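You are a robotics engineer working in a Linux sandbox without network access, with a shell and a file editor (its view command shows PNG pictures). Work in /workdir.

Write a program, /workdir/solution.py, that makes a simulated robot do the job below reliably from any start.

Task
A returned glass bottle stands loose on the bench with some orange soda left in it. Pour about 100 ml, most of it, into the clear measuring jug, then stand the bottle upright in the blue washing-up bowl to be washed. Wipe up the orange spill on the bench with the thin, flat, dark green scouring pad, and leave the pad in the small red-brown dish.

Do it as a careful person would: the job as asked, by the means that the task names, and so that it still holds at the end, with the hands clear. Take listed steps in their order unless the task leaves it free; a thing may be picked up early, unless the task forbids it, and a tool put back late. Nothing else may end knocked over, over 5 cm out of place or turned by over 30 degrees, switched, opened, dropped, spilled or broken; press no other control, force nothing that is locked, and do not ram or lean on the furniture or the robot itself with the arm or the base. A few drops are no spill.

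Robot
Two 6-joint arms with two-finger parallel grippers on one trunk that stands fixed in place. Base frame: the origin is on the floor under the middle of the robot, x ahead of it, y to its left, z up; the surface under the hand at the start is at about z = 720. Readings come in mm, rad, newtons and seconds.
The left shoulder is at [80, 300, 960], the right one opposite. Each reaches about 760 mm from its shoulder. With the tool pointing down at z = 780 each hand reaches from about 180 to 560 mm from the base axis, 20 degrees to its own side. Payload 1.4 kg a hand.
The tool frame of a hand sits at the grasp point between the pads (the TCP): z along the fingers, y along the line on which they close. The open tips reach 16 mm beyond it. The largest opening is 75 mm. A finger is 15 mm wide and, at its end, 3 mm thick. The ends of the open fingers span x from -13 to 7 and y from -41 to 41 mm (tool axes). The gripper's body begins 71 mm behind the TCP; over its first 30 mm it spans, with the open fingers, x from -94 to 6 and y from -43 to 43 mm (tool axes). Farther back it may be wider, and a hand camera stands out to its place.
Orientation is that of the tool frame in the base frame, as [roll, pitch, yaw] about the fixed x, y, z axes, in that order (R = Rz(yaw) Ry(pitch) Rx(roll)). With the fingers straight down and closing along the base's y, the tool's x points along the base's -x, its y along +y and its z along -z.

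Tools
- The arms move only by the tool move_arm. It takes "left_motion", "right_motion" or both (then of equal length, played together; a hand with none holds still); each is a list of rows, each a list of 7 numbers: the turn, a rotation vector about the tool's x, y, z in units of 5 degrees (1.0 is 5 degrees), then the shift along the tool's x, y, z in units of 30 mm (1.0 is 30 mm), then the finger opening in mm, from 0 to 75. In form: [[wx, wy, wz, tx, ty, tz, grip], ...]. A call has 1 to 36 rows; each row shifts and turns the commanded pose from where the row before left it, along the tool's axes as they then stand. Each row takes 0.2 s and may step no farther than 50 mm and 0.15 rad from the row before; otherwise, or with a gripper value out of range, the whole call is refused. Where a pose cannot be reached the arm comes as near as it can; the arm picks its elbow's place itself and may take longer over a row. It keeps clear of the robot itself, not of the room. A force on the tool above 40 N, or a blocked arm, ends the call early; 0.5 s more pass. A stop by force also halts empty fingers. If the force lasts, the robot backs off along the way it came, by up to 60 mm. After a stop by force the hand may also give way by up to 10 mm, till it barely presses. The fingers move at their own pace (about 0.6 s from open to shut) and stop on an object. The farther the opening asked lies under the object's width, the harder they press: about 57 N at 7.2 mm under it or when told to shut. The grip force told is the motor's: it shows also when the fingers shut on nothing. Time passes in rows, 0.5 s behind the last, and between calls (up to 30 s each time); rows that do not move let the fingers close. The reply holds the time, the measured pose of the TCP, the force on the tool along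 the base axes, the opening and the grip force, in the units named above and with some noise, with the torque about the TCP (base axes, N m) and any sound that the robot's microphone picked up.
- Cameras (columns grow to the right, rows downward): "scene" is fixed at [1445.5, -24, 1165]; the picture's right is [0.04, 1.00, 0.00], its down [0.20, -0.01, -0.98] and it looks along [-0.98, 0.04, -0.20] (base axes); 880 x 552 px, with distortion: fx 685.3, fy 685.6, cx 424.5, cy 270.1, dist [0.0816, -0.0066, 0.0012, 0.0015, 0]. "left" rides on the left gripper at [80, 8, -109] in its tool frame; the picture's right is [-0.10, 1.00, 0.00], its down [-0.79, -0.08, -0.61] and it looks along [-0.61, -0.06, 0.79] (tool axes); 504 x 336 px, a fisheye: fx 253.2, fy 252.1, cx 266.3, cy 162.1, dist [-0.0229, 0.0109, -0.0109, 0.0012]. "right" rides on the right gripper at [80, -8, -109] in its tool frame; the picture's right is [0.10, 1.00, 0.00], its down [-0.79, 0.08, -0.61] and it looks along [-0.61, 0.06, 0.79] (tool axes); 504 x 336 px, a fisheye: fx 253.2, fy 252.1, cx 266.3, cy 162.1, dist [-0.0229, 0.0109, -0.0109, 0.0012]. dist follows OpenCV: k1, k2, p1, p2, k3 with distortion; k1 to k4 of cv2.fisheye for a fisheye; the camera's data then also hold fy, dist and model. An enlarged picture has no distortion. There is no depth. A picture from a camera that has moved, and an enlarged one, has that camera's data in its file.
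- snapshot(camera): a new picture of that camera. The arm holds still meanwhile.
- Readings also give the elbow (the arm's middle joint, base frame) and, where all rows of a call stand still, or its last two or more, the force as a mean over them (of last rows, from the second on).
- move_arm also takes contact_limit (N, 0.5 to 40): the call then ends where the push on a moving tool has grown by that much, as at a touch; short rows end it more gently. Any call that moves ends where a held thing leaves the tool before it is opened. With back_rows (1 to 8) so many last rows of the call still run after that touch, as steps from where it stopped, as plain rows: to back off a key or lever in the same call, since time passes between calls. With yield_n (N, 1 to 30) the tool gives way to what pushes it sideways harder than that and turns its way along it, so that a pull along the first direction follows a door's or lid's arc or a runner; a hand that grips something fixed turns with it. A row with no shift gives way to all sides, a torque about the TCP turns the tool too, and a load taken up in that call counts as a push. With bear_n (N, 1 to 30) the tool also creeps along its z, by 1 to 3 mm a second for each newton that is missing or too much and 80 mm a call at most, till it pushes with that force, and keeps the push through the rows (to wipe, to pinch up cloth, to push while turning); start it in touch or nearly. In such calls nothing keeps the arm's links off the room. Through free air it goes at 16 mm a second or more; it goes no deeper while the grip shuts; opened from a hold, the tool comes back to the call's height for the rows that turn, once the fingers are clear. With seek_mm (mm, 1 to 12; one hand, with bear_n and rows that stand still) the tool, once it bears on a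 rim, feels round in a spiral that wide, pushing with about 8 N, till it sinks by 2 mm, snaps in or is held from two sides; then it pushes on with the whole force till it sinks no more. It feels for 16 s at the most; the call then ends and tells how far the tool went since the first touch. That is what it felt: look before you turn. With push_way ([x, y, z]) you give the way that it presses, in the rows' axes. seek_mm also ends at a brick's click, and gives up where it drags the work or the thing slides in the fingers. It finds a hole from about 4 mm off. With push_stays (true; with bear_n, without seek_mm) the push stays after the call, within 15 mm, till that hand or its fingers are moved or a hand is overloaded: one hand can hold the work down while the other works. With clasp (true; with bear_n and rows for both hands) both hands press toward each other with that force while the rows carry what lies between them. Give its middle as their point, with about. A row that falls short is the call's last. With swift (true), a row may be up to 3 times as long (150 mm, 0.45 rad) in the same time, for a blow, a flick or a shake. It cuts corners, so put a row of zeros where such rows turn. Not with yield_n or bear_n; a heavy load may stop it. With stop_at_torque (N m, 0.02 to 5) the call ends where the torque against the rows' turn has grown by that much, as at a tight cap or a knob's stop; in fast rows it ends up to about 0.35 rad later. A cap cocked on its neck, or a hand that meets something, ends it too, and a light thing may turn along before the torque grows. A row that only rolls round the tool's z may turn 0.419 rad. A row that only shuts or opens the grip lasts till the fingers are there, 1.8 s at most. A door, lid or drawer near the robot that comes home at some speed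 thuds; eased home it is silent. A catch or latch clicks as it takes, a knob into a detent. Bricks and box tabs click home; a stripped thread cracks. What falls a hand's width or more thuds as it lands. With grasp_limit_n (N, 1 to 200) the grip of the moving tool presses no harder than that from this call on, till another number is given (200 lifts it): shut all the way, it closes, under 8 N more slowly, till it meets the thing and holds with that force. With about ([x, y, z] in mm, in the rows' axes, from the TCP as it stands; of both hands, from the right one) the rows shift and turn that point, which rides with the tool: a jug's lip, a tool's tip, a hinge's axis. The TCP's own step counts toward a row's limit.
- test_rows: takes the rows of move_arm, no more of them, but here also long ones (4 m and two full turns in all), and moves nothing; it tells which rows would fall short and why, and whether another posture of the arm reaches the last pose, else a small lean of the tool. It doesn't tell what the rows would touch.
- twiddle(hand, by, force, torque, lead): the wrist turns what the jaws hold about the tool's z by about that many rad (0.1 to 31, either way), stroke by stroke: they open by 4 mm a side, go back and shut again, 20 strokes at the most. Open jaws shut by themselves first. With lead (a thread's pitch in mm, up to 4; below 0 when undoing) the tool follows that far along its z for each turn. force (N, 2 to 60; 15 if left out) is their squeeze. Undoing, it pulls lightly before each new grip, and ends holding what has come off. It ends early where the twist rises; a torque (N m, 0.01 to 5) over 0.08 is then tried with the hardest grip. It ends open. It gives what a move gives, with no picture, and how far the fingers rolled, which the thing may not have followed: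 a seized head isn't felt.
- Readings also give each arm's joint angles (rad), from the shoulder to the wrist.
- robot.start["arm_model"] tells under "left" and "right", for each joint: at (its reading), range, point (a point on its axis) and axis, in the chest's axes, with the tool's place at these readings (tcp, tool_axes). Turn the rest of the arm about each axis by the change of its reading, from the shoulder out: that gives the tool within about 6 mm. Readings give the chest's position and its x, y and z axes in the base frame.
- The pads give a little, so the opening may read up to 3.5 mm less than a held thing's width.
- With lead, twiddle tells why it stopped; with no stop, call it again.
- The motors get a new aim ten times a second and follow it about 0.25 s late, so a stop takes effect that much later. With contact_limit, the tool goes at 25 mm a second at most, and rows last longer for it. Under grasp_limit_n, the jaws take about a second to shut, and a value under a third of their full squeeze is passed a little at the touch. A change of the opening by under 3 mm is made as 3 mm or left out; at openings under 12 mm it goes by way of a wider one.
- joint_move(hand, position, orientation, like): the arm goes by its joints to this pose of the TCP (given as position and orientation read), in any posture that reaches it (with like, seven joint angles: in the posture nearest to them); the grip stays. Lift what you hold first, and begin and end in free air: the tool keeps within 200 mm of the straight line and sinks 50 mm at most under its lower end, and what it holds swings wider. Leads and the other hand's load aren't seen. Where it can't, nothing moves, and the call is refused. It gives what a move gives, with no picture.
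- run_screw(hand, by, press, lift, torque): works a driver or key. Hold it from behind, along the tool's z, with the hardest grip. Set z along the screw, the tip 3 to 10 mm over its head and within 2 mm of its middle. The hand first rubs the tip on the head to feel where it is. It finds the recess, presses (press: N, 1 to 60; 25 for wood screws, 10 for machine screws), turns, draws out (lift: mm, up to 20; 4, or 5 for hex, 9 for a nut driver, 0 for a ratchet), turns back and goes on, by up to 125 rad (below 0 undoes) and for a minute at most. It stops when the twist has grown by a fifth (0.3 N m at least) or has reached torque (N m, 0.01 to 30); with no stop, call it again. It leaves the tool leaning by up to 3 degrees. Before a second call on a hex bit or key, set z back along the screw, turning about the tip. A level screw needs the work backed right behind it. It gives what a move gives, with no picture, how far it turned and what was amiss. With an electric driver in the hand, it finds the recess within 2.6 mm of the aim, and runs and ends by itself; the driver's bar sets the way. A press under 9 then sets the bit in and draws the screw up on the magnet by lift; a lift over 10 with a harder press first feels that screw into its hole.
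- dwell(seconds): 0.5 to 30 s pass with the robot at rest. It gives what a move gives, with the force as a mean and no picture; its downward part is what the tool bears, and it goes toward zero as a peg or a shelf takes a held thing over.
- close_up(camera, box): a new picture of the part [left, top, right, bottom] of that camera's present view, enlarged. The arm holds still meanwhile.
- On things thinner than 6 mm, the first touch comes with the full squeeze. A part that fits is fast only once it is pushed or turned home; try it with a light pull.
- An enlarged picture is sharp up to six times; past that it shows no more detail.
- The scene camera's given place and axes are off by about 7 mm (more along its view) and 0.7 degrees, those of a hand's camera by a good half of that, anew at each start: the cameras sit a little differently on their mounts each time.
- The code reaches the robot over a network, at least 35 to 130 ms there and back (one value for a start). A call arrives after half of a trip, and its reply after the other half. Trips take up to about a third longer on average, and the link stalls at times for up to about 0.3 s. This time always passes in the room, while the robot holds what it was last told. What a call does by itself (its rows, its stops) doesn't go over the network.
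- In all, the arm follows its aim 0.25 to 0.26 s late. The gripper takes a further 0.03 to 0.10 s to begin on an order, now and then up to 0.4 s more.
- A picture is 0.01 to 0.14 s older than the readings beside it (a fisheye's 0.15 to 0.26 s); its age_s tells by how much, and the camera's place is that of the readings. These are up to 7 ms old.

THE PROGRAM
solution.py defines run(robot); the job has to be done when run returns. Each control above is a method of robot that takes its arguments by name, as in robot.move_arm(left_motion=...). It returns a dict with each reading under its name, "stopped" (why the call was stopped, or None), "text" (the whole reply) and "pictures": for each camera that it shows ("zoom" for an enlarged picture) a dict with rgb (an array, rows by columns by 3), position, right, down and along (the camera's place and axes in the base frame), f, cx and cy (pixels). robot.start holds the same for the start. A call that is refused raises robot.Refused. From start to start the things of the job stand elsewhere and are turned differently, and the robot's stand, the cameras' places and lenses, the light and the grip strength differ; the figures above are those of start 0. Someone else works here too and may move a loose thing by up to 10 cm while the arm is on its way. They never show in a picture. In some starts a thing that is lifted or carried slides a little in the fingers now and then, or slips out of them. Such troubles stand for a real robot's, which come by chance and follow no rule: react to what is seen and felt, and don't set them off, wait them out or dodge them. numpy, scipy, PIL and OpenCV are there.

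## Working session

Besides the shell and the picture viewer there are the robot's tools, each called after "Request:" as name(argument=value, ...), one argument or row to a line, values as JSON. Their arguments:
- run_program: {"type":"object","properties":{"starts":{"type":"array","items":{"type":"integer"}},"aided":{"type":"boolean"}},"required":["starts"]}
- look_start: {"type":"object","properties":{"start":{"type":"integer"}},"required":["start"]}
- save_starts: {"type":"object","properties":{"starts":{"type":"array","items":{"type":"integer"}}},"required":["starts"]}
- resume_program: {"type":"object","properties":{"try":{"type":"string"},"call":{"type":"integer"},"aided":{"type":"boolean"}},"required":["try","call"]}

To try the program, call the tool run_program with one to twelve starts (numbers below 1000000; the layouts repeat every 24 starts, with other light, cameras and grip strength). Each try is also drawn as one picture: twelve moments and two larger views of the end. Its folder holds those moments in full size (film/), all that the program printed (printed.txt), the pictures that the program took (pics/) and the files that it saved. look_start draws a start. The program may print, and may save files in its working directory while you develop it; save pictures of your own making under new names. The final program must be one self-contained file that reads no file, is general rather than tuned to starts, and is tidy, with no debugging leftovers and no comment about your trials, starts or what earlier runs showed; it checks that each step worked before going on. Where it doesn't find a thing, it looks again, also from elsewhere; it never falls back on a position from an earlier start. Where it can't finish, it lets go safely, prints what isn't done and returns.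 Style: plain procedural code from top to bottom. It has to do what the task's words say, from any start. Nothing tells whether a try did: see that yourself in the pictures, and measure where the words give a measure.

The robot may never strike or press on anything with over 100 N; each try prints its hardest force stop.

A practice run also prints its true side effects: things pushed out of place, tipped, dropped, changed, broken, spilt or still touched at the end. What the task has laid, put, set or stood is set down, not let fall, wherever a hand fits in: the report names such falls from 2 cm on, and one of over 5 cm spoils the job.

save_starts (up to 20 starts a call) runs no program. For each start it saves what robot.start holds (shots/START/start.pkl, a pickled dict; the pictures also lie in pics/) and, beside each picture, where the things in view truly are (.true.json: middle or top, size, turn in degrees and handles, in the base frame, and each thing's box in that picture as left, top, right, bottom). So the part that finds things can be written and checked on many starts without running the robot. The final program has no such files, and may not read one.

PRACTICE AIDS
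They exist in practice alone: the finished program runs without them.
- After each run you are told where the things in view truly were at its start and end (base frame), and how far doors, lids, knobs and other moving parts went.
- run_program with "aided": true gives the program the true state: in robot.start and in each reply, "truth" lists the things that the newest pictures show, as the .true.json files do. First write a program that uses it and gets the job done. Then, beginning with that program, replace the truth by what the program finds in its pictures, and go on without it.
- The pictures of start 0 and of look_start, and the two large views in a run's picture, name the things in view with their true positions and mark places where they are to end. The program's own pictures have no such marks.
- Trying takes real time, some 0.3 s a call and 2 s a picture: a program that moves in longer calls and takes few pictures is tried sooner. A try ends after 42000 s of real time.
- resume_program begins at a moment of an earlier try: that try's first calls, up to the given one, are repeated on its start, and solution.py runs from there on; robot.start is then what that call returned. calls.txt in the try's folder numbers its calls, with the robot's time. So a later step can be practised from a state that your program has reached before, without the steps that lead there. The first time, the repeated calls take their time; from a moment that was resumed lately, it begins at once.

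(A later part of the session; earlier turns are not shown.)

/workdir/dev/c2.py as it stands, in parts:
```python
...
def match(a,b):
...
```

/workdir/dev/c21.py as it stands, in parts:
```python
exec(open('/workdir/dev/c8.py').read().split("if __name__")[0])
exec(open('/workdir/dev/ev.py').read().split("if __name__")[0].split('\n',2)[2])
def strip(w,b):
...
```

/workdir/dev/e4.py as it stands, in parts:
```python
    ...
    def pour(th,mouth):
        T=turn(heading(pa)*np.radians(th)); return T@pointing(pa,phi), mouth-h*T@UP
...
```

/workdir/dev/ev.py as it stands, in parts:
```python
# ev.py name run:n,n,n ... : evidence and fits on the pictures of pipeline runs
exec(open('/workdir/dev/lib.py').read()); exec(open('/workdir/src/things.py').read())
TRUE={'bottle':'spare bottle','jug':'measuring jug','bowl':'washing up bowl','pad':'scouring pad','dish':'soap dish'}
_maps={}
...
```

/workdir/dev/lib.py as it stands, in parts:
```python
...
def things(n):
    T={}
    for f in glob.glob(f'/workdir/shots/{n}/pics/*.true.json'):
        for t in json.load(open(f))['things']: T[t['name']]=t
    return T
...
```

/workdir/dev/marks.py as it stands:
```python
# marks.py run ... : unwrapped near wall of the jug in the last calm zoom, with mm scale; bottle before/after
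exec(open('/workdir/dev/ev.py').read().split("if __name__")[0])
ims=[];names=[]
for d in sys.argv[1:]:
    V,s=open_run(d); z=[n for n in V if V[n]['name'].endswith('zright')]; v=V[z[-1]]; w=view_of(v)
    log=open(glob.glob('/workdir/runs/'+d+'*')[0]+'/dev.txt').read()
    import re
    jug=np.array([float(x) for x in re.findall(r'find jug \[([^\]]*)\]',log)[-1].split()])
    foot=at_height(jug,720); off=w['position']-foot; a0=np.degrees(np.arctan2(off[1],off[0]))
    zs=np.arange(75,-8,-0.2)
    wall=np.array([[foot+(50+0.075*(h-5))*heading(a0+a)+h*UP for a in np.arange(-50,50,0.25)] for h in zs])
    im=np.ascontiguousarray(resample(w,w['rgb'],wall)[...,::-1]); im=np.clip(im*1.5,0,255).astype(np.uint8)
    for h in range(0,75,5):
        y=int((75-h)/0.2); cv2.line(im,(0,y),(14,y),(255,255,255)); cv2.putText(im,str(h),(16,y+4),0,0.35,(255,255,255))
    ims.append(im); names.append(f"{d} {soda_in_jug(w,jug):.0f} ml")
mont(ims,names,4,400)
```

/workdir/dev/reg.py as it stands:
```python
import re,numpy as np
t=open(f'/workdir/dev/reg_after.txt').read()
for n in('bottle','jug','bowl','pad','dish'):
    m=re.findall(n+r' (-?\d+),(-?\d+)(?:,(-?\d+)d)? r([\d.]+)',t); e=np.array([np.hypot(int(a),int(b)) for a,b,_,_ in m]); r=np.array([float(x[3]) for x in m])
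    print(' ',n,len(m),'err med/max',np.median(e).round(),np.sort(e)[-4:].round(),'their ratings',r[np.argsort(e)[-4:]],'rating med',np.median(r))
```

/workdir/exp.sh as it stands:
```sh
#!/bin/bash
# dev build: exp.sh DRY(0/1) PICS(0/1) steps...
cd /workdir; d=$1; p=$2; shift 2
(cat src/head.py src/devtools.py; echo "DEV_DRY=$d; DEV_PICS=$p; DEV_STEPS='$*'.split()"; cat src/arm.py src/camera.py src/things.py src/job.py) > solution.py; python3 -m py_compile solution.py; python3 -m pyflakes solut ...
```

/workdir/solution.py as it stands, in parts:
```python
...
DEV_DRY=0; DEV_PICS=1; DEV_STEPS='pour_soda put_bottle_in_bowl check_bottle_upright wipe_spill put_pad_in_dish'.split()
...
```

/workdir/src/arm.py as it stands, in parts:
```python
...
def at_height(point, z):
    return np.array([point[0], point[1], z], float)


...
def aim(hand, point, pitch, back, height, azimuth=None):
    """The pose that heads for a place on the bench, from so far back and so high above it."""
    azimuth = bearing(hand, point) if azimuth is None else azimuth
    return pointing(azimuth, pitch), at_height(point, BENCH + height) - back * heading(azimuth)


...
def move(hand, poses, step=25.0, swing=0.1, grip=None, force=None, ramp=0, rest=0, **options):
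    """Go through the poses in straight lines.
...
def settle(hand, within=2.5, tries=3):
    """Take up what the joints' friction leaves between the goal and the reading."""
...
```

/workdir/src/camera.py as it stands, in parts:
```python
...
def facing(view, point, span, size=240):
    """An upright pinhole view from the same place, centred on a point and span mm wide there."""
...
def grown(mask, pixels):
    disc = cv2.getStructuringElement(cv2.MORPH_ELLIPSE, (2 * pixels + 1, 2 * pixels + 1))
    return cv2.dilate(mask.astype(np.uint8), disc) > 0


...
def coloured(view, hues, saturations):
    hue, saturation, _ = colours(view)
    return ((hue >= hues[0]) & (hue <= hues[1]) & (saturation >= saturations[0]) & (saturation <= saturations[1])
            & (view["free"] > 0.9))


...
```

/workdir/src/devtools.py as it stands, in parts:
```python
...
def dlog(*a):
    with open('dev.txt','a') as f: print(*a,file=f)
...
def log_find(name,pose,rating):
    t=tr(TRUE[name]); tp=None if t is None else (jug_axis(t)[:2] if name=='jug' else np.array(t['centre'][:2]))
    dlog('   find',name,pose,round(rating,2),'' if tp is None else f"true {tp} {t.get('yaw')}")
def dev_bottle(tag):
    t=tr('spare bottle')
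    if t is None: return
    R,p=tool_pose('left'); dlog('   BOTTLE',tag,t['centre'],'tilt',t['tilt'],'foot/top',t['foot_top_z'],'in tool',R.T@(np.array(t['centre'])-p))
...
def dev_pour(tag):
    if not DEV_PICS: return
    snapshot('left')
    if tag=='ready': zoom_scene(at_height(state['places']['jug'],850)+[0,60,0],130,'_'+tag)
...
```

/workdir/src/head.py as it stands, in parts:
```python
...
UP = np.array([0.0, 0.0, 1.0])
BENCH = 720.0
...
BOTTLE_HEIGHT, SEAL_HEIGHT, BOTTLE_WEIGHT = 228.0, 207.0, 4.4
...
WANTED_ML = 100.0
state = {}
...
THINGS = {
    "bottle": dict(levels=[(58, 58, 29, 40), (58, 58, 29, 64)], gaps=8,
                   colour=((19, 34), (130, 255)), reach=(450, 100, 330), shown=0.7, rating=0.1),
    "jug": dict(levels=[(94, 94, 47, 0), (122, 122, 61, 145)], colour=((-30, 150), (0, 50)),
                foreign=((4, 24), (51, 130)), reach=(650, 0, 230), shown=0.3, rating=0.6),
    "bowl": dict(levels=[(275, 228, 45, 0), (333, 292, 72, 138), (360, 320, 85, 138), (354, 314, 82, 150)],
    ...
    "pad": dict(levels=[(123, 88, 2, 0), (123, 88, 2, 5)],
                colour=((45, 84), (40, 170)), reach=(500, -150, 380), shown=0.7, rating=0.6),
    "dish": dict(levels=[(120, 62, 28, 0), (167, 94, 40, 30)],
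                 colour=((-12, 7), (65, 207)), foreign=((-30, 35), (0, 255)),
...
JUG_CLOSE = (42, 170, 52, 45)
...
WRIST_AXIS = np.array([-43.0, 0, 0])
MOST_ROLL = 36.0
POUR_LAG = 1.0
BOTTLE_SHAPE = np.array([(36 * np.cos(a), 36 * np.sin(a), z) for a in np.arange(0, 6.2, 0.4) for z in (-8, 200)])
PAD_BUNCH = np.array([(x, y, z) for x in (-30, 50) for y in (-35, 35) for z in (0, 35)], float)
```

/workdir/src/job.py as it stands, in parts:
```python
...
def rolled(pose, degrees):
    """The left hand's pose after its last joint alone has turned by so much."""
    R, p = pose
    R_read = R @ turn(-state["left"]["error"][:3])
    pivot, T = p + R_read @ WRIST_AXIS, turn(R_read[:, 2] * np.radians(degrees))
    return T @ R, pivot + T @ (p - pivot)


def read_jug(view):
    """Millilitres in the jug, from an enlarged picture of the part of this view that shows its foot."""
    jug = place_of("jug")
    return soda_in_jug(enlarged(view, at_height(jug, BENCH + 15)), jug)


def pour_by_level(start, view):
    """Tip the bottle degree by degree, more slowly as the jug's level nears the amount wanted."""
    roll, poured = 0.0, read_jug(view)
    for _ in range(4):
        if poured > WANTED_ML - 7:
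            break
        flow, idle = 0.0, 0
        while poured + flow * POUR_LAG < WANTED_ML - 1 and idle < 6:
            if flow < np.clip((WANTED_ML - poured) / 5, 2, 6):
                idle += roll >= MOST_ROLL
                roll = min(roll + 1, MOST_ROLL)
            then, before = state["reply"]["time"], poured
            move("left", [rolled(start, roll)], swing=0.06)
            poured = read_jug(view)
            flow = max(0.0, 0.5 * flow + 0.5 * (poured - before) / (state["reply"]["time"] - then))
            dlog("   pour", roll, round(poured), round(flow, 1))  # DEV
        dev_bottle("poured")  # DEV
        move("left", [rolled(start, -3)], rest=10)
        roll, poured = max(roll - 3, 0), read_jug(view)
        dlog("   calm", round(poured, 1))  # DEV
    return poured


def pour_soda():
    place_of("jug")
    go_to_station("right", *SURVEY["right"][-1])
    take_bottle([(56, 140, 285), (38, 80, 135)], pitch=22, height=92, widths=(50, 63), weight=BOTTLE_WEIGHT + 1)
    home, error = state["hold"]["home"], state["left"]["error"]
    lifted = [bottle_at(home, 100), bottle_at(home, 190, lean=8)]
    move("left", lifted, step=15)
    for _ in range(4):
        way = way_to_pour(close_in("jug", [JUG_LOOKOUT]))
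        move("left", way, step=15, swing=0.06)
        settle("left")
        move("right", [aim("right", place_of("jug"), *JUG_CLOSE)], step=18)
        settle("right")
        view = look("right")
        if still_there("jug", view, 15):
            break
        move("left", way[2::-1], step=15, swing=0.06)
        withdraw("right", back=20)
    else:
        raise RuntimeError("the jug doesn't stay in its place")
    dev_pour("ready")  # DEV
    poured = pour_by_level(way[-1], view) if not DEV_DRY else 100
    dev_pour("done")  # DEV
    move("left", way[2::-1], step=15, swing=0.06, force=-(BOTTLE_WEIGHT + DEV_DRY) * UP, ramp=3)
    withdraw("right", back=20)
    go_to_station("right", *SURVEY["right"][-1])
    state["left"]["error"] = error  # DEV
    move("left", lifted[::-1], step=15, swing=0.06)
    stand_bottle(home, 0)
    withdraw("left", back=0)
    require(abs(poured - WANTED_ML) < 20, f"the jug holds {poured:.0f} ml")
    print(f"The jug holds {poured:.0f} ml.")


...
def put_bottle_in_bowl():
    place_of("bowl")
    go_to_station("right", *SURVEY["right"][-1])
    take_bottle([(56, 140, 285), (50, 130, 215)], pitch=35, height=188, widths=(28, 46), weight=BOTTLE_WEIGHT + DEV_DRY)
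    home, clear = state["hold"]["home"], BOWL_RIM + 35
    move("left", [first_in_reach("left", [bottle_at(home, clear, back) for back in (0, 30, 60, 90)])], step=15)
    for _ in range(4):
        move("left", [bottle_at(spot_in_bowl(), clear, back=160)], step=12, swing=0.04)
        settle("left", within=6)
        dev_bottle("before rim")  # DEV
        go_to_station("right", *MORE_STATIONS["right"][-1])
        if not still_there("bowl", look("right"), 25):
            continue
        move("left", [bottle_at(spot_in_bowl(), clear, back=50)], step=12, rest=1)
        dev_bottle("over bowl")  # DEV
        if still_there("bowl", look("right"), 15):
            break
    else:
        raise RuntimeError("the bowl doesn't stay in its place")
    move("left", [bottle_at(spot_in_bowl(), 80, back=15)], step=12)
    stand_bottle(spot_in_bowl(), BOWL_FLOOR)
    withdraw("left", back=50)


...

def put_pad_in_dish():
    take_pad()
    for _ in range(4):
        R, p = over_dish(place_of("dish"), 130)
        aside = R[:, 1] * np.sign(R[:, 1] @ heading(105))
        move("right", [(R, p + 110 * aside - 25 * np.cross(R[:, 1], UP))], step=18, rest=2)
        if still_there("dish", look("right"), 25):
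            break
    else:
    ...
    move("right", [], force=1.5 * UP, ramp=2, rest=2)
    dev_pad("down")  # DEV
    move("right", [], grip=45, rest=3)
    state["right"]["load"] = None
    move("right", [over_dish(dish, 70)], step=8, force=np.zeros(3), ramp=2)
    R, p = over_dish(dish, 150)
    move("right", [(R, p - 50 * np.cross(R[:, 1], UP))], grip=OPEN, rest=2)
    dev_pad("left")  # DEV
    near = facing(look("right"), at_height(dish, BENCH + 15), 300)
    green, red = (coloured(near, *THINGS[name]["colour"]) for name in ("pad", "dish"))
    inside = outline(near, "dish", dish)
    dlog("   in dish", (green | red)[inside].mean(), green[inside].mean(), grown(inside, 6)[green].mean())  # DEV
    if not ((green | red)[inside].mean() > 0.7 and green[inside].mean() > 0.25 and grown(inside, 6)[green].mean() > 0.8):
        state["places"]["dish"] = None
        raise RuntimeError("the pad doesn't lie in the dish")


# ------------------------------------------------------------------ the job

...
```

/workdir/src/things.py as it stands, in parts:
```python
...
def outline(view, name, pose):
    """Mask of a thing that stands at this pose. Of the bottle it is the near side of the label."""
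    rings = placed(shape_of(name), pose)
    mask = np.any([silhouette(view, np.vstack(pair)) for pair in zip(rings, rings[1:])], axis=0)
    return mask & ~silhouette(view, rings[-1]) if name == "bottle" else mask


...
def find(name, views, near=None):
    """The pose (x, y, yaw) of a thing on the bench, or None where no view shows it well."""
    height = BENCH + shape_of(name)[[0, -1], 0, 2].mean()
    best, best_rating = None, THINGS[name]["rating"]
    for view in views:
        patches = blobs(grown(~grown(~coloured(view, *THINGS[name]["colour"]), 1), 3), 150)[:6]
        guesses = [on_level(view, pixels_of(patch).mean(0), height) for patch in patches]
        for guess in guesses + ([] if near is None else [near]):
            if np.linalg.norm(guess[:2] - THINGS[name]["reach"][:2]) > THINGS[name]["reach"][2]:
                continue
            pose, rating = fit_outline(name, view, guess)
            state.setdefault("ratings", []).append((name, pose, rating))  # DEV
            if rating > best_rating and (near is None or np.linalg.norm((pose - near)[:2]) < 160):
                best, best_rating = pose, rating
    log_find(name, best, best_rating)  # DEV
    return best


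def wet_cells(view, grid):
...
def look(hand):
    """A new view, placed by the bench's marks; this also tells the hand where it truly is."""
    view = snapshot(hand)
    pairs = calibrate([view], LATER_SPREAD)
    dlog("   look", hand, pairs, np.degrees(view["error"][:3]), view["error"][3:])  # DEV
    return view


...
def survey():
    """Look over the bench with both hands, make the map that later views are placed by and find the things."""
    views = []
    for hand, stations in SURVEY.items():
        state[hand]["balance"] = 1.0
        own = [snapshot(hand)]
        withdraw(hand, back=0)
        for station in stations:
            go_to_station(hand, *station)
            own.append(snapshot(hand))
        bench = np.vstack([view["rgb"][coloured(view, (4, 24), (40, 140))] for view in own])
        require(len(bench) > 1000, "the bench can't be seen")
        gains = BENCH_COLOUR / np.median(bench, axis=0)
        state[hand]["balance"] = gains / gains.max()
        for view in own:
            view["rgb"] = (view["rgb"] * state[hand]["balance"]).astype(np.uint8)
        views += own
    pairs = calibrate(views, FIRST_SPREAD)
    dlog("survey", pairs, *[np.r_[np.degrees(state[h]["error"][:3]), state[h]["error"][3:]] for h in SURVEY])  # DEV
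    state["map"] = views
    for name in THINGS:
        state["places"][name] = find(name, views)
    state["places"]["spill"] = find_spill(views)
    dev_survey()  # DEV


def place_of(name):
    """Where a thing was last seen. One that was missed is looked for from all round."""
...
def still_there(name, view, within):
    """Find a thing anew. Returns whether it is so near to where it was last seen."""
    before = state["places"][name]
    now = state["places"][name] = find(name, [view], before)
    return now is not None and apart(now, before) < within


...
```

View /workdir/dev/m.png

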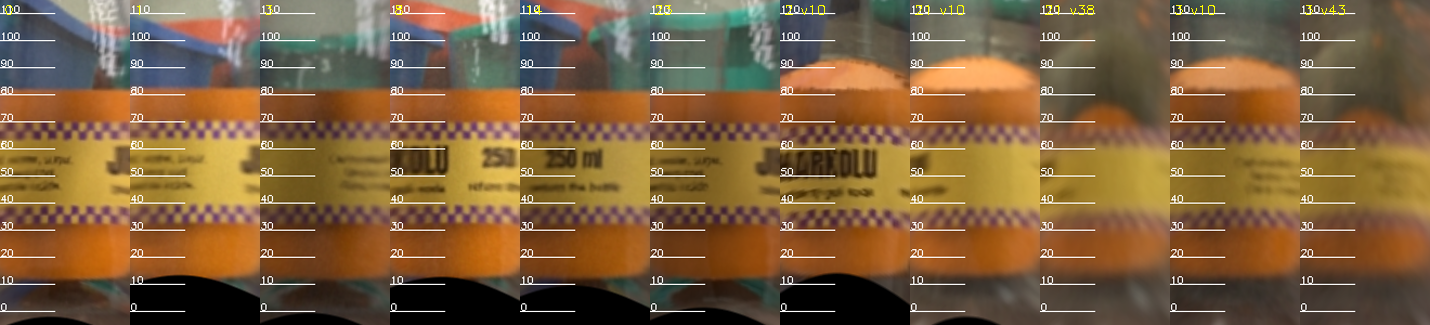

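```bash
cd /workdir; python3 - <<'EOF'
import re
def sub(f,a,b,n=1):
    s=open(f).read(); assert s.count(a)>=1,(f,a); open(f,'w').write(s.replace(a,b) if n==0 else s.replace(a,b,n))
def between(f,a,b,new):
    s=open(f).read(); i=s.index(a); j=s.index(b,i); open(f,'w').write(s[:i]+new+s[j:])
J='src/job.py'; T='src/things.py'; H='src/head.py'
between(J,'def pour_by_level','def pour_soda','''def pour_by_level(start, view):
    """Tip the bottle degree by degree till the jug holds over half of the amount. Then top it up in small
    doses, each judged when the soda has come to rest. Returns what the jug holds."""
    roll, levels = 0, [read_jug(view)] * 3
    while np.median(levels[-3:]) < 0.55 * WANTED_ML and roll < MOST_ROLL:
        roll += 1
        move("left", [rolled(start, roll)], rest=1)
        levels.append(read_jug(view))
        dlog("   pour", roll, round(levels[-1]), "")  # DEV
    levels = [0.0]
    while True:
        move("left", [rolled(start, roll - 12)], rest=10)
        levels.append(read_jug(view))
        dlog("   calm", roll, round(levels[-1], 1))  # DEV
        missing, gained = WANTED_ML - levels[-1], levels[-1] - levels[-2]
        if missing < 5 or len(levels) > 14:
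            return levels[-1]
        if gained < 1.5 * missing:
            roll = min(roll + (3 if gained < 2 else 1), MOST_ROLL)
        move("left", [rolled(start, roll)], swing=0.06, rest=int(0.7 * min(missing, 25)))


''')
sub(H,'MOST_ROLL = 36.0\nPOUR_LAG = 1.0\n','MOST_ROLL = 36\n')
sub(J,'''        move("right", [aim("right", place_of("jug"), *JUG_CLOSE)], step=18)
        settle("right")
        view = look("right")
        if still_there("jug", view, 15):
            break
''','''        if still_there("jug", look("right"), 15):
            move("right", [aim("right", place_of("jug"), *JUG_CLOSE)], step=18)
            settle("right")
            view = look("right")
            if still_there("jug", view, 15):
                break
''')
sub(J,'''    home, error = state["hold"]["home"], state["left"]["error"]
''','''    home = state["hold"]["home"]
''')
sub(J,'''    state["left"]["error"] = error  # DEV
''','')
sub(J,'''    dev_pour("ready")  # DEV
    poured = pour_by_level(way[-1], view) if not DEV_DRY else 100
    dev_pour("done")  # DEV
''','''    dev_bottle("ready")  # DEV
    poured = pour_by_level(way[-1], view)
''')
sub(J,'-(BOTTLE_WEIGHT + DEV_DRY) * UP','-BOTTLE_WEIGHT * UP')
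sub(J,'weight=BOTTLE_WEIGHT + DEV_DRY','weight=BOTTLE_WEIGHT')
sub(J,'def pour_soda():','if DEV_DRY: pour_by_level = lambda *a: 100.0; BOTTLE_WEIGHT += 0.5  # DEV\ndef pour_soda():')
# crumpled pad
sub(H,'''                colour=((45, 84), (40, 170)), reach=(500, -150, 380), shown=0.7, rating=0.6),
''','''                colour=((45, 84), (40, 170)), reach=(500, -150, 380), shown=0.7, rating=0.6, otherwise="crumpled pad"),
    "crumpled pad": dict(levels=[(95, 62, 22, 0), (85, 52, 22, 15)],
                         colour=((45, 80), (40, 170)), reach=(500, -150, 300), shown=0.8, rating=0.35),
''')
sub(T,'''    log_find(name, best, best_rating)  # DEV
''','''    log_find(name, best, best_rating)  # DEV
    if best is None and "otherwise" in THINGS[name]:
        return find(THINGS[name]["otherwise"], views, near)
''')
sub(T,'''    for name in THINGS:
        state["places"][name] = find(name, views)''','''    for name in ("bottle", "jug", "bowl", "pad", "dish"):
        state["places"][name] = find(name, views)''')
sub('src/devtools.py',"'pad':'scouring pad',","'pad':'scouring pad','crumpled pad':'scouring pad',")
sub('dev/ev.py',"'pad':'scouring pad',","'pad':'scouring pad','crumpled pad':'scouring pad',")
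sub('dev/c8.py',"'pad':'scouring pad',","'pad':'scouring pad','crumpled pad':'scouring pad',")
sub('dev/c8.py',"for name in THINGS:","for name in ('bottle','jug','bowl','pad','dish'):")
EOF
python3 dev/c8.py 0 1 3 8 14 23 > dev/reg_after.txt; python3 dev/reg.py; grep -n "pic v" runs/019_start2/dev.txt | tail -2; python3 dev/ev.py "crumpled pad" 020_start2:18 020_start1:20 020_start3:18 020_start9:22 020_start2:11,12
```

```text
  bottle 71 err med/max 3.0 [ 6.  6. 13. 14.] their ratings [0.93 0.57 0.92 0.8 ] rating med 0.74
  jug 61 err med/max 9.0 [18. 18. 21. 22.] their ratings [0.64 0.7  0.82 0.95] rating med 0.86
  bowl 42 err med/max 13.0 [ 35.  36.  87. 150.] their ratings [0.94 0.77 0.61 0.7 ] rating med 0.88
  pad 88 err med/max 9.0 [44. 45. 47. 78.] their ratings [0.51 0.69 0.45 0.65] rating med 0.84
  dish 54 err med/max 5.0 [14. 14. 15. 16.] their ratings [0.86 0.81 0.88 0.71] rating med 0.905
305:   pic v060_left
309:   pic v061_leftTraceback (most recent call last):
  File "/workdir/dev/ev.py", line 29, in <module>
    w=view_of(V[n]); tp=true_of(V[n],name,s); state['ratings']=[]; p=find(name,[w],tp)
                        ~~~~~~~^^^^^^^^^^^^^
  File "/workdir/dev/ev.py", line 23, in true_of
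    return np.r_[jug_axis(t)[:2],0] if name=='jug' else np.r_[t['centre'][:2],37 if name=='pad' else 0 if name=='bottle' else t['yaw']]
                                                                                                                              ~^^^^^^^
KeyError: 'yaw'
```

View /workdir/dev/m.png

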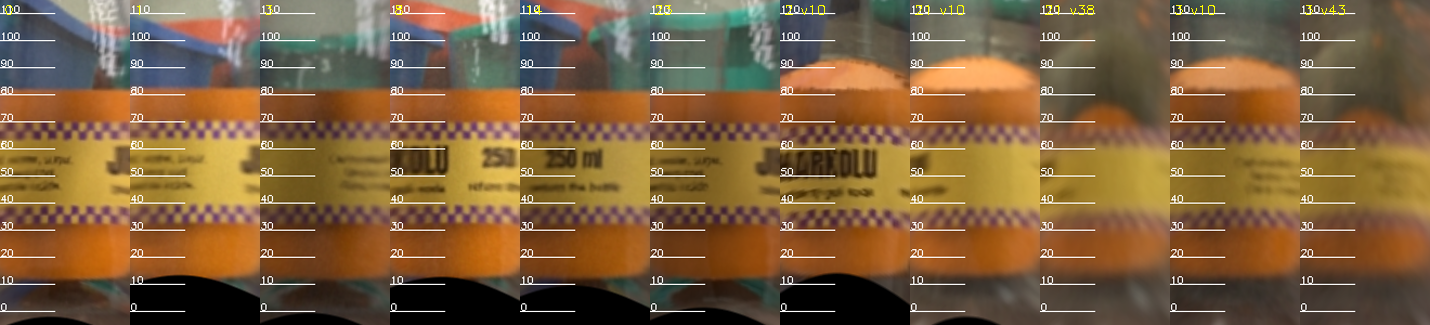

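```bash
cd /workdir; sed -i "s/37 if name=='pad'/37 if 'pad' in name/" dev/ev.py; python3 dev/ev.py "crumpled pad" 020_start2:18 020_start1:20 020_start3:18 020_start9:22 021_start3:$(ls runs/021_start3/v*_right.pkl | tail -1 | sed -E 's/.*v0*([0-9]+)_.*/\1/')
```

```text
['020_start2 18 r0.56', '[  7.6 -14.6 103.8]']
['020_start1 20 r0.60', '[ 2.  -2.9 21.6]']
['020_start3 18 r0.53', '[-16.5  -9.7  46.7]']
['020_start9 22 r0.77', '[  7.9  -1.  -65.6]']
['021_start3 57 r0.56', '[ -14.3  -18.8 -121.4]']
```

```bash
cd /workdir; python3 - <<'EOF'
def between(f,a,b,new):
    s=open(f).read(); i=s.index(a); j=s.index(b,i); open(f,'w').write(s[:i]+new+s[j:])
J='src/job.py'
between(J,'''    near = facing(look("right"), at_height(dish, BENCH + 15), 300)''','# ------------------------------------------------------------------ the job','''    if not pad_in_dish(look("right"), dish):
        state["places"].update(pad=dish, dish=None)
        raise RuntimeError("the pad doesn't lie in the dish")


''')
between(J,'def put_pad_in_dish','def put_pad_in_dish','''def pad_in_dish(view, dish):
    """Whether the dish's outline shows dish and pad, and little of the pad lies outside it."""
    near = facing(view, at_height(dish, BENCH + 15), 300)
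    green, red = (coloured(near, *THINGS[name]["colour"]) for name in ("pad", "dish"))
    inside = outline(near, "dish", dish)
    dlog("   in dish", (green | red)[inside].mean(), green[inside].mean(), green[grown(inside, 6)].sum() / green[grown(inside, 40)].sum())  # DEV
    return ((green | red)[inside].mean() > 0.6 and green[inside].mean() > 0.12
            and green[grown(inside, 6)].sum() > 0.75 * green[grown(inside, 40)].sum())


''')
EOF
cat > sum.sh <<'EOF'
#!/bin/bash
# sum.sh runNumber : one short block per start
for d in /workdir/runs/$1_*; do echo "== $(basename $d): $(tr '\n' ' ' < $d/printed.txt | cut -c1-400)"
python3 - $d <<'PY'
import sys,re,numpy as np
L=open(sys.argv[1]+'/dev.txt').read().split('\n'); out=[]; pour=[]; lows={}
for l in L:
    s=l.split()
    if not s: continue
    if s[0]=='pour': pour.append(s[2])
    elif s[0]=='calm': pour.append(f'[{s[1]}:{s[2]}]')
    elif s[0]=='find':
        m=re.match(r'\s*find (.*?) (\[.*?\]|None) ([\d.]+) ?(?:true (\[.*?\]))?',l); n=m[1]
        if m[2]=='None': out.append(f'{n}:None'); continue
        lows[n]=min(lows.get(n,1),float(m[3]))
        if m[4]:
            e=np.hypot(*(np.array(m[2][1:-1].split(),float)[:2]-np.array(m[4][1:-1].split(),float)))
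            if e>20: out.append(f'{n} off {e:.0f}')
    elif s[0] in('seal',): out.append(f'seal {float(s[1]):.3f}')
    elif s[0]=='wet': out.append(f'wet {s[1]}/{float(s[2]):.2f}')
    elif s[0]=='pad': out.append('padw '+s[2])
    elif s[0]=='in': out.append('in '+' '.join(f'{float(x):.2f}' for x in s[2:]))
    elif s[0]=='TROUBLE': out.append('TROUBLE')
    elif s[0]=='BOTTLE' and s[1] in('ready','on','over'):
        m=re.search(r'tilt (\d+) foot/top \[(\d+).*in tool \[(.*)\]',l); out.append(f"{s[1][0]}{s[2][0] if s[2][0]!='[' else ''} t{m[1]} z{m[2]} ("+','.join(f'{float(x):.0f}' for x in m[3].split())+')')
    elif s[0]=='look' and int(s[2])<2: out.append(f'look {s[1]} {s[2]}!')
j4=max(abs(float(x)) for x in re.findall(r'j4=(-?[\d.]+)','\n'.join(L)))
F=max(np.linalg.norm(np.array(x.split(),float)) for x in re.findall(r'F=(-?\d+ -?\d+ -?\d+)','\n'.join(L)))
while len(pour)>1 and pour[0]==pour[1]=='0': pour.pop(0)
print('  ',' '.join(pour)); print('  ','; '.join(out)); print('   low',' '.join(f'{k}:{v}' for k,v in lows.items()),f'j4 {j4} F {F:.0f}')
PY
done
EOF
chmod +x sum.sh; ./sum.sh 021; ./exp.sh 0 1 pour_soda put_bottle_in_bowl check_bottle_upright wipe_spill put_pad_in_dish
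```

```text
== 021_start21: The jug holds 97 ml. The job is done. 
== 021_start3: The jug holds 101 ml. The job is done. 
Traceback (most recent call last):
  File "<stdin>", line 7, in <module>
IndexError: list index out of range
Traceback (most recent call last):
  File "<stdin>", line 7, in <module>
IndexError: list index out of range
```

Request:
run_program(
  starts=[105,107,111,113,115,119],
  aided=true,
)

```text
start 105: the program ran to its end; ended at 213 s after 149 calls; force stops 0; side effects: none; picture: runs/022_start105/film.png
truly, at the start (base frame, mm): spare bottle middle [552.0, 125.0, 834.0], turned -159.0 degrees; measuring jug middle [627.0, -19.0, 792.0], turned -136.0 degrees; washing up bowl middle [771.0, 205.0, 795.0], turned -45.0 degrees; scouring pad middle [654.0, -210.0, 723.0], its own corners [[679.0, -134.0, 723.0], [579.0, -209.0, 723.0], [627.0, -283.0, 725.0], [727.0, -208.0, 723.0]], 100% lying open; soap dish middle [443.0, -346.0, 735.0], turned -3.0 degrees; clean bottle middle [353.0, -490.0, 842.0], turned 83.0 degrees; clean bottle middle [290.0, -524.0, 842.0], turned -36.0 degrees; clean bottle middle [385.0, -553.0, 842.0], turned 111.0 degrees; marble opener middle [223.0, -463.0, 729.0], turned -176.0 degrees; clean bottle middle [324.0, -585.0, 842.0], turned -13.0 degrees; clean bottle middle [419.0, -614.0, 842.0], turned 124.0 degrees; clean bottle crate middle [343.0, -694.0, 895.0], turned -61.0 degrees
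truly, at the end (base frame, mm): spare bottle middle [690.0, 223.0, 838.0], turned -146.0 degrees; measuring jug middle [627.0, -19.0, 792.0], turned -135.0 degrees; washing up bowl middle [771.0, 205.0, 795.0], turned -45.0 degrees; scouring pad middle [447.0, -349.0, 733.0], its own corners [[498.0, -321.0, 735.0], [389.0, -312.0, 740.0], [405.0, -348.0, 727.0], [489.0, -376.0, 726.0]], 61% lying open; soap dish middle [443.0, -346.0, 735.0], turned -4.0 degrees; clean bottle middle [353.0, -490.0, 842.0], turned 83.0 degrees; clean bottle middle [290.0, -524.0, 842.0], turned -36.0 degrees; clean bottle middle [385.0, -553.0, 842.0], turned 111.0 degrees; marble opener middle [223.0, -463.0, 729.0], turned -176.0 degrees; clean bottle middle [324.0, -585.0, 842.0], turned -13.0 degrees; clean bottle middle [419.0, -614.0, 842.0], turned 124.0 degrees; clean bottle middle [358.0, -647.0, 842.0], turned -57.0 degrees; clean bottle crate middle [343.0, -694.0, 895.0], turned -61.0 degrees
The jug holds 103 ml.
The job is done.

start 107: the program ran to its end; ended at 240 s after 162 calls; force stops 0; side effects: red crate is still touched; picture: runs/022_start107/film.png
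truly, at the start (base frame, mm): spare bottle middle [575.0, 128.0, 834.0], turned 149.0 degrees; measuring jug middle [673.0, -8.0, 792.0], turned -135.0 degrees; washing up bowl middle [806.0, 240.0, 795.0], turned -45.0 degrees; scouring pad middle [689.0, -175.0, 723.0], its own corners [[714.0, -99.0, 723.0], [614.0, -174.0, 723.0], [663.0, -248.0, 725.0], [762.0, -173.0, 723.0]], 100% lying open; soap dish middle [509.0, -320.0, 735.0], turned 58.0 degrees; clean bottle middle [388.0, -455.0, 842.0], turned 83.0 degrees; clean bottle middle [325.0, -489.0, 842.0], turned -36.0 degrees; clean bottle middle [421.0, -518.0, 842.0], turned 111.0 degrees; marble opener middle [258.0, -428.0, 729.0], turned -176.0 degrees; clean bottle middle [359.0, -550.0, 842.0], turned -13.0 degrees; clean bottle middle [454.0, -578.0, 842.0], turned 124.0 degrees; clean bottle middle [394.0, -612.0, 842.0], turned -57.0 degrees; clean bottle middle [487.0, -637.0, 842.0], turned 122.0 degrees; clean bottle crate middle [379.0, -658.0, 895.0], turned -61.0 degrees; clean bottle middle [425.0, -672.0, 842.0], turned -14.0 degrees; clean bottle middle [364.0, -705.0, 842.0], turned -26.0 degrees
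truly, at the end (base frame, mm): spare bottle middle [708.0, 276.0, 838.0], turned 166.0 degrees; measuring jug middle [673.0, -8.0, 792.0], turned -135.0 degrees; washing up bowl middle [806.0, 240.0, 795.0], turned -45.0 degrees; scouring pad middle [516.0, -321.0, 734.0], its own corners [[522.0, -264.0, 727.0], [462.0, -343.0, 727.0], [519.0, -363.0, 727.0], [554.0, -296.0, 727.0]], 57% lying open; soap dish middle [509.0, -320.0, 735.0], turned 58.0 degrees; clean bottle middle [388.0, -455.0, 842.0], turned 83.0 degrees; clean bottle middle [421.0, -518.0, 842.0], turned 111.0 degrees; clean bottle middle [325.0, -489.0, 842.0], turned -36.0 degrees; clean bottle middle [359.0, -550.0, 842.0], turned -13.0 degrees; clean bottle middle [454.0, -578.0, 842.0], turned 124.0 degrees; marble opener middle [258.0, -428.0, 729.0], turned -176.0 degrees; clean bottle middle [394.0, -612.0, 842.0], turned -57.0 degrees; clean bottle middle [487.0, -637.0, 842.0], turned 122.0 degrees; clean bottle crate middle [379.0, -658.0, 895.0], turned -61.0 degrees; clean bottle middle [425.0, -672.0, 842.0], turned -14.0 degrees; clean bottle middle [521.0, -699.0, 842.0], turned 99.0 degrees
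The jug holds 99 ml.
The job is done.

start 111: the program ran to its end; ended at 253 s after 160 calls; force stops 0; side effects: none; picture: runs/022_start111/film.png
truly, at the start (base frame, mm): spare bottle middle [536.0, 51.0, 834.0], turned 57.0 degrees; measuring jug middle [675.0, -39.0, 792.0], turned -45.0 degrees; washing up bowl middle [771.0, 205.0, 795.0], turned -45.0 degrees; scouring pad middle [654.0, -210.0, 723.0], its own corners [[679.0, -134.0, 723.0], [579.0, -209.0, 723.0], [627.0, -283.0, 725.0], [727.0, -208.0, 723.0]], 100% lying open; soap dish middle [318.0, -239.0, 735.0], turned -63.0 degrees; clean bottle middle [353.0, -490.0, 842.0], turned 83.0 degrees; clean bottle middle [290.0, -524.0, 842.0], turned -36.0 degrees; clean bottle middle [385.0, -553.0, 842.0], turned 111.0 degrees; marble opener middle [223.0, -463.0, 729.0], turned -176.0 degrees; clean bottle middle [324.0, -585.0, 842.0], turned -13.0 degrees; clean bottle crate middle [343.0, -694.0, 895.0], turned -61.0 degrees
truly, at the end (base frame, mm): spare bottle middle [684.0, 225.0, 838.0], turned 74.0 degrees; measuring jug middle [675.0, -39.0, 792.0], turned -45.0 degrees; washing up bowl middle [771.0, 205.0, 795.0], turned -45.0 degrees; scouring pad middle [316.0, -241.0, 734.0], its own corners [[366.0, -255.0, 740.0], [328.0, -193.0, 726.0], [289.0, -197.0, 726.0], [319.0, -300.0, 733.0]], 68% lying open; soap dish middle [318.0, -239.0, 735.0], turned -63.0 degrees; clean bottle middle [353.0, -490.0, 842.0], turned 83.0 degrees; marble opener middle [223.0, -463.0, 729.0], turned -176.0 degrees; clean bottle middle [290.0, -524.0, 842.0], turned -36.0 degrees; clean bottle middle [385.0, -553.0, 842.0], turned 111.0 degrees; clean bottle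 middle [324.0, -585.0, 842.0], turned -13.0 degrees; clean bottle middle [419.0, -614.0, 842.0], turned 124.0 degrees
The jug holds 105 ml.
Trouble in put_bottle_in_bowl: the left arm stopped: stopped in row 10 (left hand): the held thing left the tool; the commanded pose is now the measured one.
The job is done.

start 113: the program ran to its end; ended at 217 s after 154 calls; force stops 0; side effects: none; picture: runs/022_start113/film.png
truly, at the start (base frame, mm): spare bottle middle [462.0, 29.0, 834.0], turned 106.0 degrees; measuring jug middle [675.0, -39.0, 792.0], turned -45.0 degrees; washing up bowl middle [771.0, 205.0, 795.0], turned -45.0 degrees; scouring pad middle [654.0, -210.0, 723.0], its own corners [[679.0, -134.0, 723.0], [579.0, -209.0, 723.0], [627.0, -283.0, 725.0], [727.0, -208.0, 723.0]], 100% lying open; soap dish middle [430.0, -362.0, 735.0], turned -65.0 degrees; clean bottle middle [353.0, -490.0, 842.0], turned 83.0 degrees; clean bottle middle [290.0, -524.0, 842.0], turned -36.0 degrees; clean bottle middle [385.0, -553.0, 842.0], turned 111.0 degrees; marble opener middle [223.0, -463.0, 729.0], turned -176.0 degrees; clean bottle middle [324.0, -585.0, 842.0], turned -13.0 degrees; clean bottle middle [419.0, -614.0, 842.0], turned 124.0 degrees; clean bottle middle [358.0, -647.0, 842.0], turned -57.0 degrees; clean bottle middle [452.0, -673.0, 842.0], turned 122.0 degrees; clean bottle middle [295.0, -679.0, 842.0], turned -65.0 degrees; clean bottle crate middle [343.0, -694.0, 895.0], turned -61.0 degrees; clean bottle middle [390.0, -707.0, 842.0], turned -14.0 degrees
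truly, at the end (base frame, mm): spare bottle middle [681.0, 234.0, 838.0], turned 134.0 degrees; measuring jug middle [675.0, -39.0, 792.0], turned -45.0 degrees; washing up bowl middle [771.0, 205.0, 795.0], turned -45.0 degrees; scouring pad middle [426.0, -371.0, 733.0], its own corners [[478.0, -403.0, 737.0], [433.0, -306.0, 727.0], [398.0, -362.0, 727.0], [411.0, -427.0, 758.0]], 69% lying open; soap dish middle [430.0, -362.0, 735.0], turned -65.0 degrees; clean bottle middle [353.0, -490.0, 842.0], turned 83.0 degrees; clean bottle middle [385.0, -553.0, 842.0], turned 111.0 degrees; clean bottle middle [290.0, -524.0, 842.0], turned -36.0 degrees; marble opener middle [223.0, -463.0, 729.0], turned -176.0 degrees; clean bottle middle [324.0, -585.0, 842.0], turned -13.0 degrees; clean bottle middle [419.0, -614.0, 842.0], turned 124.0 degrees; clean bottle middle [358.0, -647.0, 842.0], turned -57.0 degrees; clean bottle middle [452.0, -673.0, 842.0], turned 122.0 degrees; clean bottle middle [295.0, -679.0, 842.0], turned -65.0 degrees; clean bottle crate middle [343.0, -694.0, 895.0], turned -61.0 degrees; clean bottle middle [390.0, -707.0, 842.0], turned -14.0 degrees
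The jug holds 101 ml.
The job is done.

start 115: the program ran to its end; ended at 228 s after 149 calls; force stops 0; side effects: none; picture: runs/022_start115/film.png
truly, at the start (base frame, mm): spare bottle middle [538.0, 190.0, 834.0], turned -144.0 degrees; measuring jug middle [710.0, 67.0, 792.0], turned -45.0 degrees; washing up bowl middle [806.0, 311.0, 795.0], turned -45.0 degrees; scouring pad middle [689.0, -104.0, 723.0], its own corners [[714.0, -28.0, 723.0], [614.0, -103.0, 723.0], [663.0, -177.0, 725.0], [762.0, -102.0, 723.0]], 100% lying open; soap dish middle [415.0, -177.0, 735.0], turned 145.0 degrees; clean bottle middle [388.0, -384.0, 842.0], turned 83.0 degrees; clean bottle middle [421.0, -447.0, 842.0], turned 111.0 degrees; clean bottle middle [325.0, -418.0, 842.0], turned -36.0 degrees; clean bottle middle [454.0, -508.0, 842.0], turned 124.0 degrees; clean bottle middle [359.0, -479.0, 842.0], turned -13.0 degrees; clean bottle middle [394.0, -541.0, 842.0], turned -57.0 degrees; clean bottle middle [487.0, -566.0, 842.0], turned 122.0 degrees; marble opener middle [258.0, -357.0, 729.0], turned -176.0 degrees; clean bottle middle [425.0, -601.0, 842.0], turned -14.0 degrees; clean bottle crate middle [379.0, -588.0, 895.0], turned -61.0 degrees; clean bottle middle [331.0, -573.0, 842.0], turned -65.0 degrees
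truly, at the end (base frame, mm): spare bottle middle [727.0, 338.0, 838.0], turned -128.0 degrees; measuring jug middle [710.0, 67.0, 792.0], turned -45.0 degrees; washing up bowl middle [806.0, 311.0, 795.0], turned -45.0 degrees; scouring pad middle [411.0, -182.0, 734.0], its own corners [[472.0, -184.0, 728.0], [412.0, -144.0, 726.0], [379.0, -184.0, 727.0], [412.0, -215.0, 727.0]], 59% lying open; soap dish middle [415.0, -177.0, 735.0], turned 145.0 degrees; clean bottle middle [388.0, -384.0, 842.0], turned 83.0 degrees; marble opener middle [258.0, -357.0, 729.0], turned -176.0 degrees; clean bottle middle [325.0, -418.0, 842.0], turned -36.0 degrees; clean bottle middle [421.0, -447.0, 842.0], turned 111.0 degrees; clean bottle middle [359.0, -479.0, 842.0], turned -13.0 degrees; clean bottle middle [454.0, -508.0, 842.0], turned 124.0 degrees; clean bottle middle [394.0, -541.0, 842.0], turned -57.0 degrees; clean bottle middle [331.0, -573.0, 842.0], turned -65.0 degrees; clean bottle middle [487.0, -566.0, 842.0], turned 122.0 degrees; clean bottle crate middle [379.0, -588.0, 895.0], turned -61.0 degrees
The jug holds 105 ml.
The job is done.

start 119: the program ran to its end; ended at 217 s after 150 calls; force stops 0; side effects: none; picture: runs/022_start119/film.png
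truly, at the start (base frame, mm): spare bottle middle [563.0, -18.0, 834.0], turned -52.0 degrees; measuring jug middle [710.0, -74.0, 792.0], turned -45.0 degrees; washing up bowl middle [806.0, 170.0, 795.0], turned -45.0 degrees; scouring pad middle [689.0, -245.0, 723.0], its own corners [[714.0, -169.0, 723.0], [614.0, -245.0, 723.0], [663.0, -319.0, 725.0], [762.0, -244.0, 723.0]], 100% lying open; soap dish middle [356.0, -267.0, 735.0], turned 138.0 degrees; clean bottle middle [388.0, -526.0, 842.0], turned 83.0 degrees; clean bottle middle [325.0, -559.0, 842.0], turned -36.0 degrees; marble opener middle [258.0, -498.0, 729.0], turned -176.0 degrees; clean bottle middle [421.0, -588.0, 842.0], turned 111.0 degrees; clean bottle middle [359.0, -620.0, 842.0], turned -13.0 degrees; clean bottle crate middle [379.0, -729.0, 895.0], turned -61.0 degrees
truly, at the end (base frame, mm): spare bottle middle [722.0, 182.0, 838.0], turned -30.0 degrees; measuring jug middle [710.0, -74.0, 792.0], turned -45.0 degrees; washing up bowl middle [806.0, 170.0, 795.0], turned -45.0 degrees; scouring pad middle [365.0, -268.0, 735.0], its own corners [[414.0, -280.0, 734.0], [345.0, -226.0, 727.0], [323.0, -223.0, 729.0], [349.0, -304.0, 726.0]], 58% lying open; soap dish middle [356.0, -267.0, 735.0], turned 138.0 degrees; clean bottle middle [388.0, -526.0, 842.0], turned 83.0 degrees; marble opener middle [258.0, -498.0, 729.0], turned -176.0 degrees; clean bottle middle [325.0, -559.0, 842.0], turned -36.0 degrees; clean bottle middle [421.0, -588.0, 842.0], turned 111.0 degrees; clean bottle middle [359.0, -620.0, 842.0], turned -13.0 degrees; clean bottle middle [454.0, -649.0, 842.0], turned 124.0 degrees
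The jug holds 95 ml.
The job is done.
```

```bash
cd /workdir; ./sum.sh 022; awk '/===== put_pad/{f=1} f' runs/022_start107/dev.txt | grep -v "pic v" | sed -E 's/ +/ /g; s/ \[[0-9., ]*\] tilt.*//' | cut -c1-170
```

```text
== 022_start105: The jug holds 103 ml. The job is done. 
   0 32 50 50 78 85 [15:103.1]
   r t82 z876 (-28,-4,-7); of t1 z738 (-16,-0,-8); of t1 z720 (-19,1,-9); ob t2 z911 (56,-4,43); of t1 z747 (57,-2,43); of t1 z724 (54,-2,42); seal 0.079; padw 6.8; wet 0/1.00; in 0.88 0.37 0.97
   low bottle:0.55 jug:0.87 bowl:0.88 pad:0.94 dish:0.86 j4 0.101 F 13
== 022_start107: The jug holds 99 ml. The job is done. 
   0 142 30 60 [14:69.7] [14:89.3] [14:93.3] [15:99.2]
   r t80 z875 (-23,-9,-7); of t1 z738 (-17,-0,-6); of t1 z720 (-19,-0,-6); bowl off 31; bowl off 29; ob t2 z914 (63,4,44); bowl off 31; of t2 z742 (65,4,45); of t2 z724 (62,5,43); seal 0.098; padw 7.7; wet 0/1.00; in 0.78 0.34 1.00
   low bottle:0.69 jug:0.85 bowl:0.87 pad:0.95 dish:0.89 j4 0.114 F 13
== 022_start111: The jug holds 105 ml. Trouble in put_bottle_in_bowl: the left arm stopped: stopped in row 10 (left hand): the held thing left the tool; the commanded pose is now the measured one. The job is done. 
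   0 36 42 56 78 [14:87.4] [14:105.0]
   r t81 z883 (-25,-5,-7); of t1 z743 (-16,0,-13); of t0 z720 (-19,2,-12); TROUBLE; ob t2 z912 (61,-5,41); of t1 z748 (62,-3,40); of t1 z724 (59,-3,38); seal 0.089; padw 7.0; wet 0/1.00; in 0.79 0.41 1.00
   low bottle:0.68 jug:0.81 bowl:0.86 pad:0.96 dish:0.93 j4 0.105 F 14
== 022_start113: The jug holds 101 ml. The job is done. 
   0 40 44 54 58 89 [17:101.1]
   r t80 z881 (-11,5,-8); of t1 z741 (-18,-2,-10); of t0 z720 (-20,-1,-10); ob t1 z915 (65,-1,40); of t0 z749 (66,0,40); of t0 z724 (64,-0,39); seal 0.066; padw 7.2; wet 0/1.00; in 0.92 0.44 1.00
   low bottle:0.64 jug:0.92 bowl:0.84 pad:0.95 dish:0.93 j4 0.117 F 18
== 022_start115: The jug holds 105 ml. The job is done. 
   0 50 21 44 54 81 105 [16:105.0]
   r t81 z872 (-17,-7,-8); of t1 z741 (-15,2,-12); of t0 z720 (-17,3,-12); bowl off 25; bowl off 26; ob t0 z898 (61,1,44); bowl off 32; of t1 z742 (64,2,44); of t1 z724 (61,2,43); seal 0.089; padw 6.6; wet 0/1.00; in 0.87 0.37 1.00
   low bottle:0.63 jug:0.9 bowl:0.82 pad:0.93 dish:0.95 j4 0.118 F 19
== 022_start119: The jug holds 95 ml. The job is done. 
   0 28 48 58 81 [15:95.2]
   r t82 z868 (-27,-7,-10); of t1 z743 (-16,-1,-11); of t0 z720 (-19,0,-12); ob t2 z899 (78,-5,42); of t1 z748 (65,-5,40); of t1 z724 (63,-5,37); seal 0.088; padw 5.1; wet 0/1.00; in 0.86 0.35 1.00
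   low bottle:0.56 jug:0.75 bowl:0.88 pad:0.95 dish:0.91 j4 0.107 F 21
===== put_pad_in_dish 221.8
t=224.7 r p=431 -234 847 err=-3 3 -3 / -0.0 0.2 -0.0 j4=-0.002 q3=1.99 F=-1 0 -2 w=7.5
 look right 8 [ 0.01 -1.56 -1.78] [-1.77 1.68 2.69]
 find dish [ 511.65 -318.11 59.55] 0.89 true [ 509. -320.] 58.0
t=227.5 r p=507 -310 801 err=-4 8 11 / 0.4 0.5 -1.1 j4=0.038 q3=1.64 F=-3 2 3 w=7.5
t=228.4 r p=504 -310 790 err=-7 8 -0 / 0.6 1.5 -0.6 j4=0.054 q3=1.64 F=-2 5 4 w=7.5
t=229.4 r p=505 -311 788 err=-7 7 -2 / 0.8 1.7 -1.3 j4=0.066 q3=1.64 F=-6 5 3 w=7.5
t=230.4 r p=506 -312 787 err=-6 6 -3 / 0.9 1.7 -1.8 j4=0.082 q3=1.64 F=-5 7 5 w=7.5
t=232.6 r p=510 -312 751 err=-2 6 6 / 1.3 1.3 -2.6 j4=0.098 q3=1.66 F=-3 6 8 w=7.5
t=233.9 r p=508 -312 748 err=-3 6 3 / 1.4 1.2 -2.3 j4=0.083 q3=1.66 F=-6 7 9 w=7.5
 PAD down [514.0, -315.0, 733.0] 749.0 0.47 dish [509.0, -320.0, 735.0] 58.0
t=235.4 r p=507 -312 744 err=-4 6 -1 / 1.2 1.5 -2.3 j4=0.080 q3=1.66 F=-4 6 6 w=45.5
t=237.6 r p=504 -308 765 err=-8 10 -25 / 3.0 1.9 -1.0 j4=0.021 q3=1.66 F=-7 7 -5 w=45.5
t=239.3 r p=477 -319 853 err=7 26 -17 / 6.5 0.5 -0.5 j4=0.019 q3=1.71 F=2 9 -5 w=75.0
 PAD left [516.0, -321.0, 734.0] 749.0 0.57 dish [509.0, -320.0, 735.0] 58.0
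 look right 8 [-0.51 -1.34 -1.91] [-0.93 4.06 2.14]
 in dish 0.7786241083303107 0.34397291742231895 1.0
```

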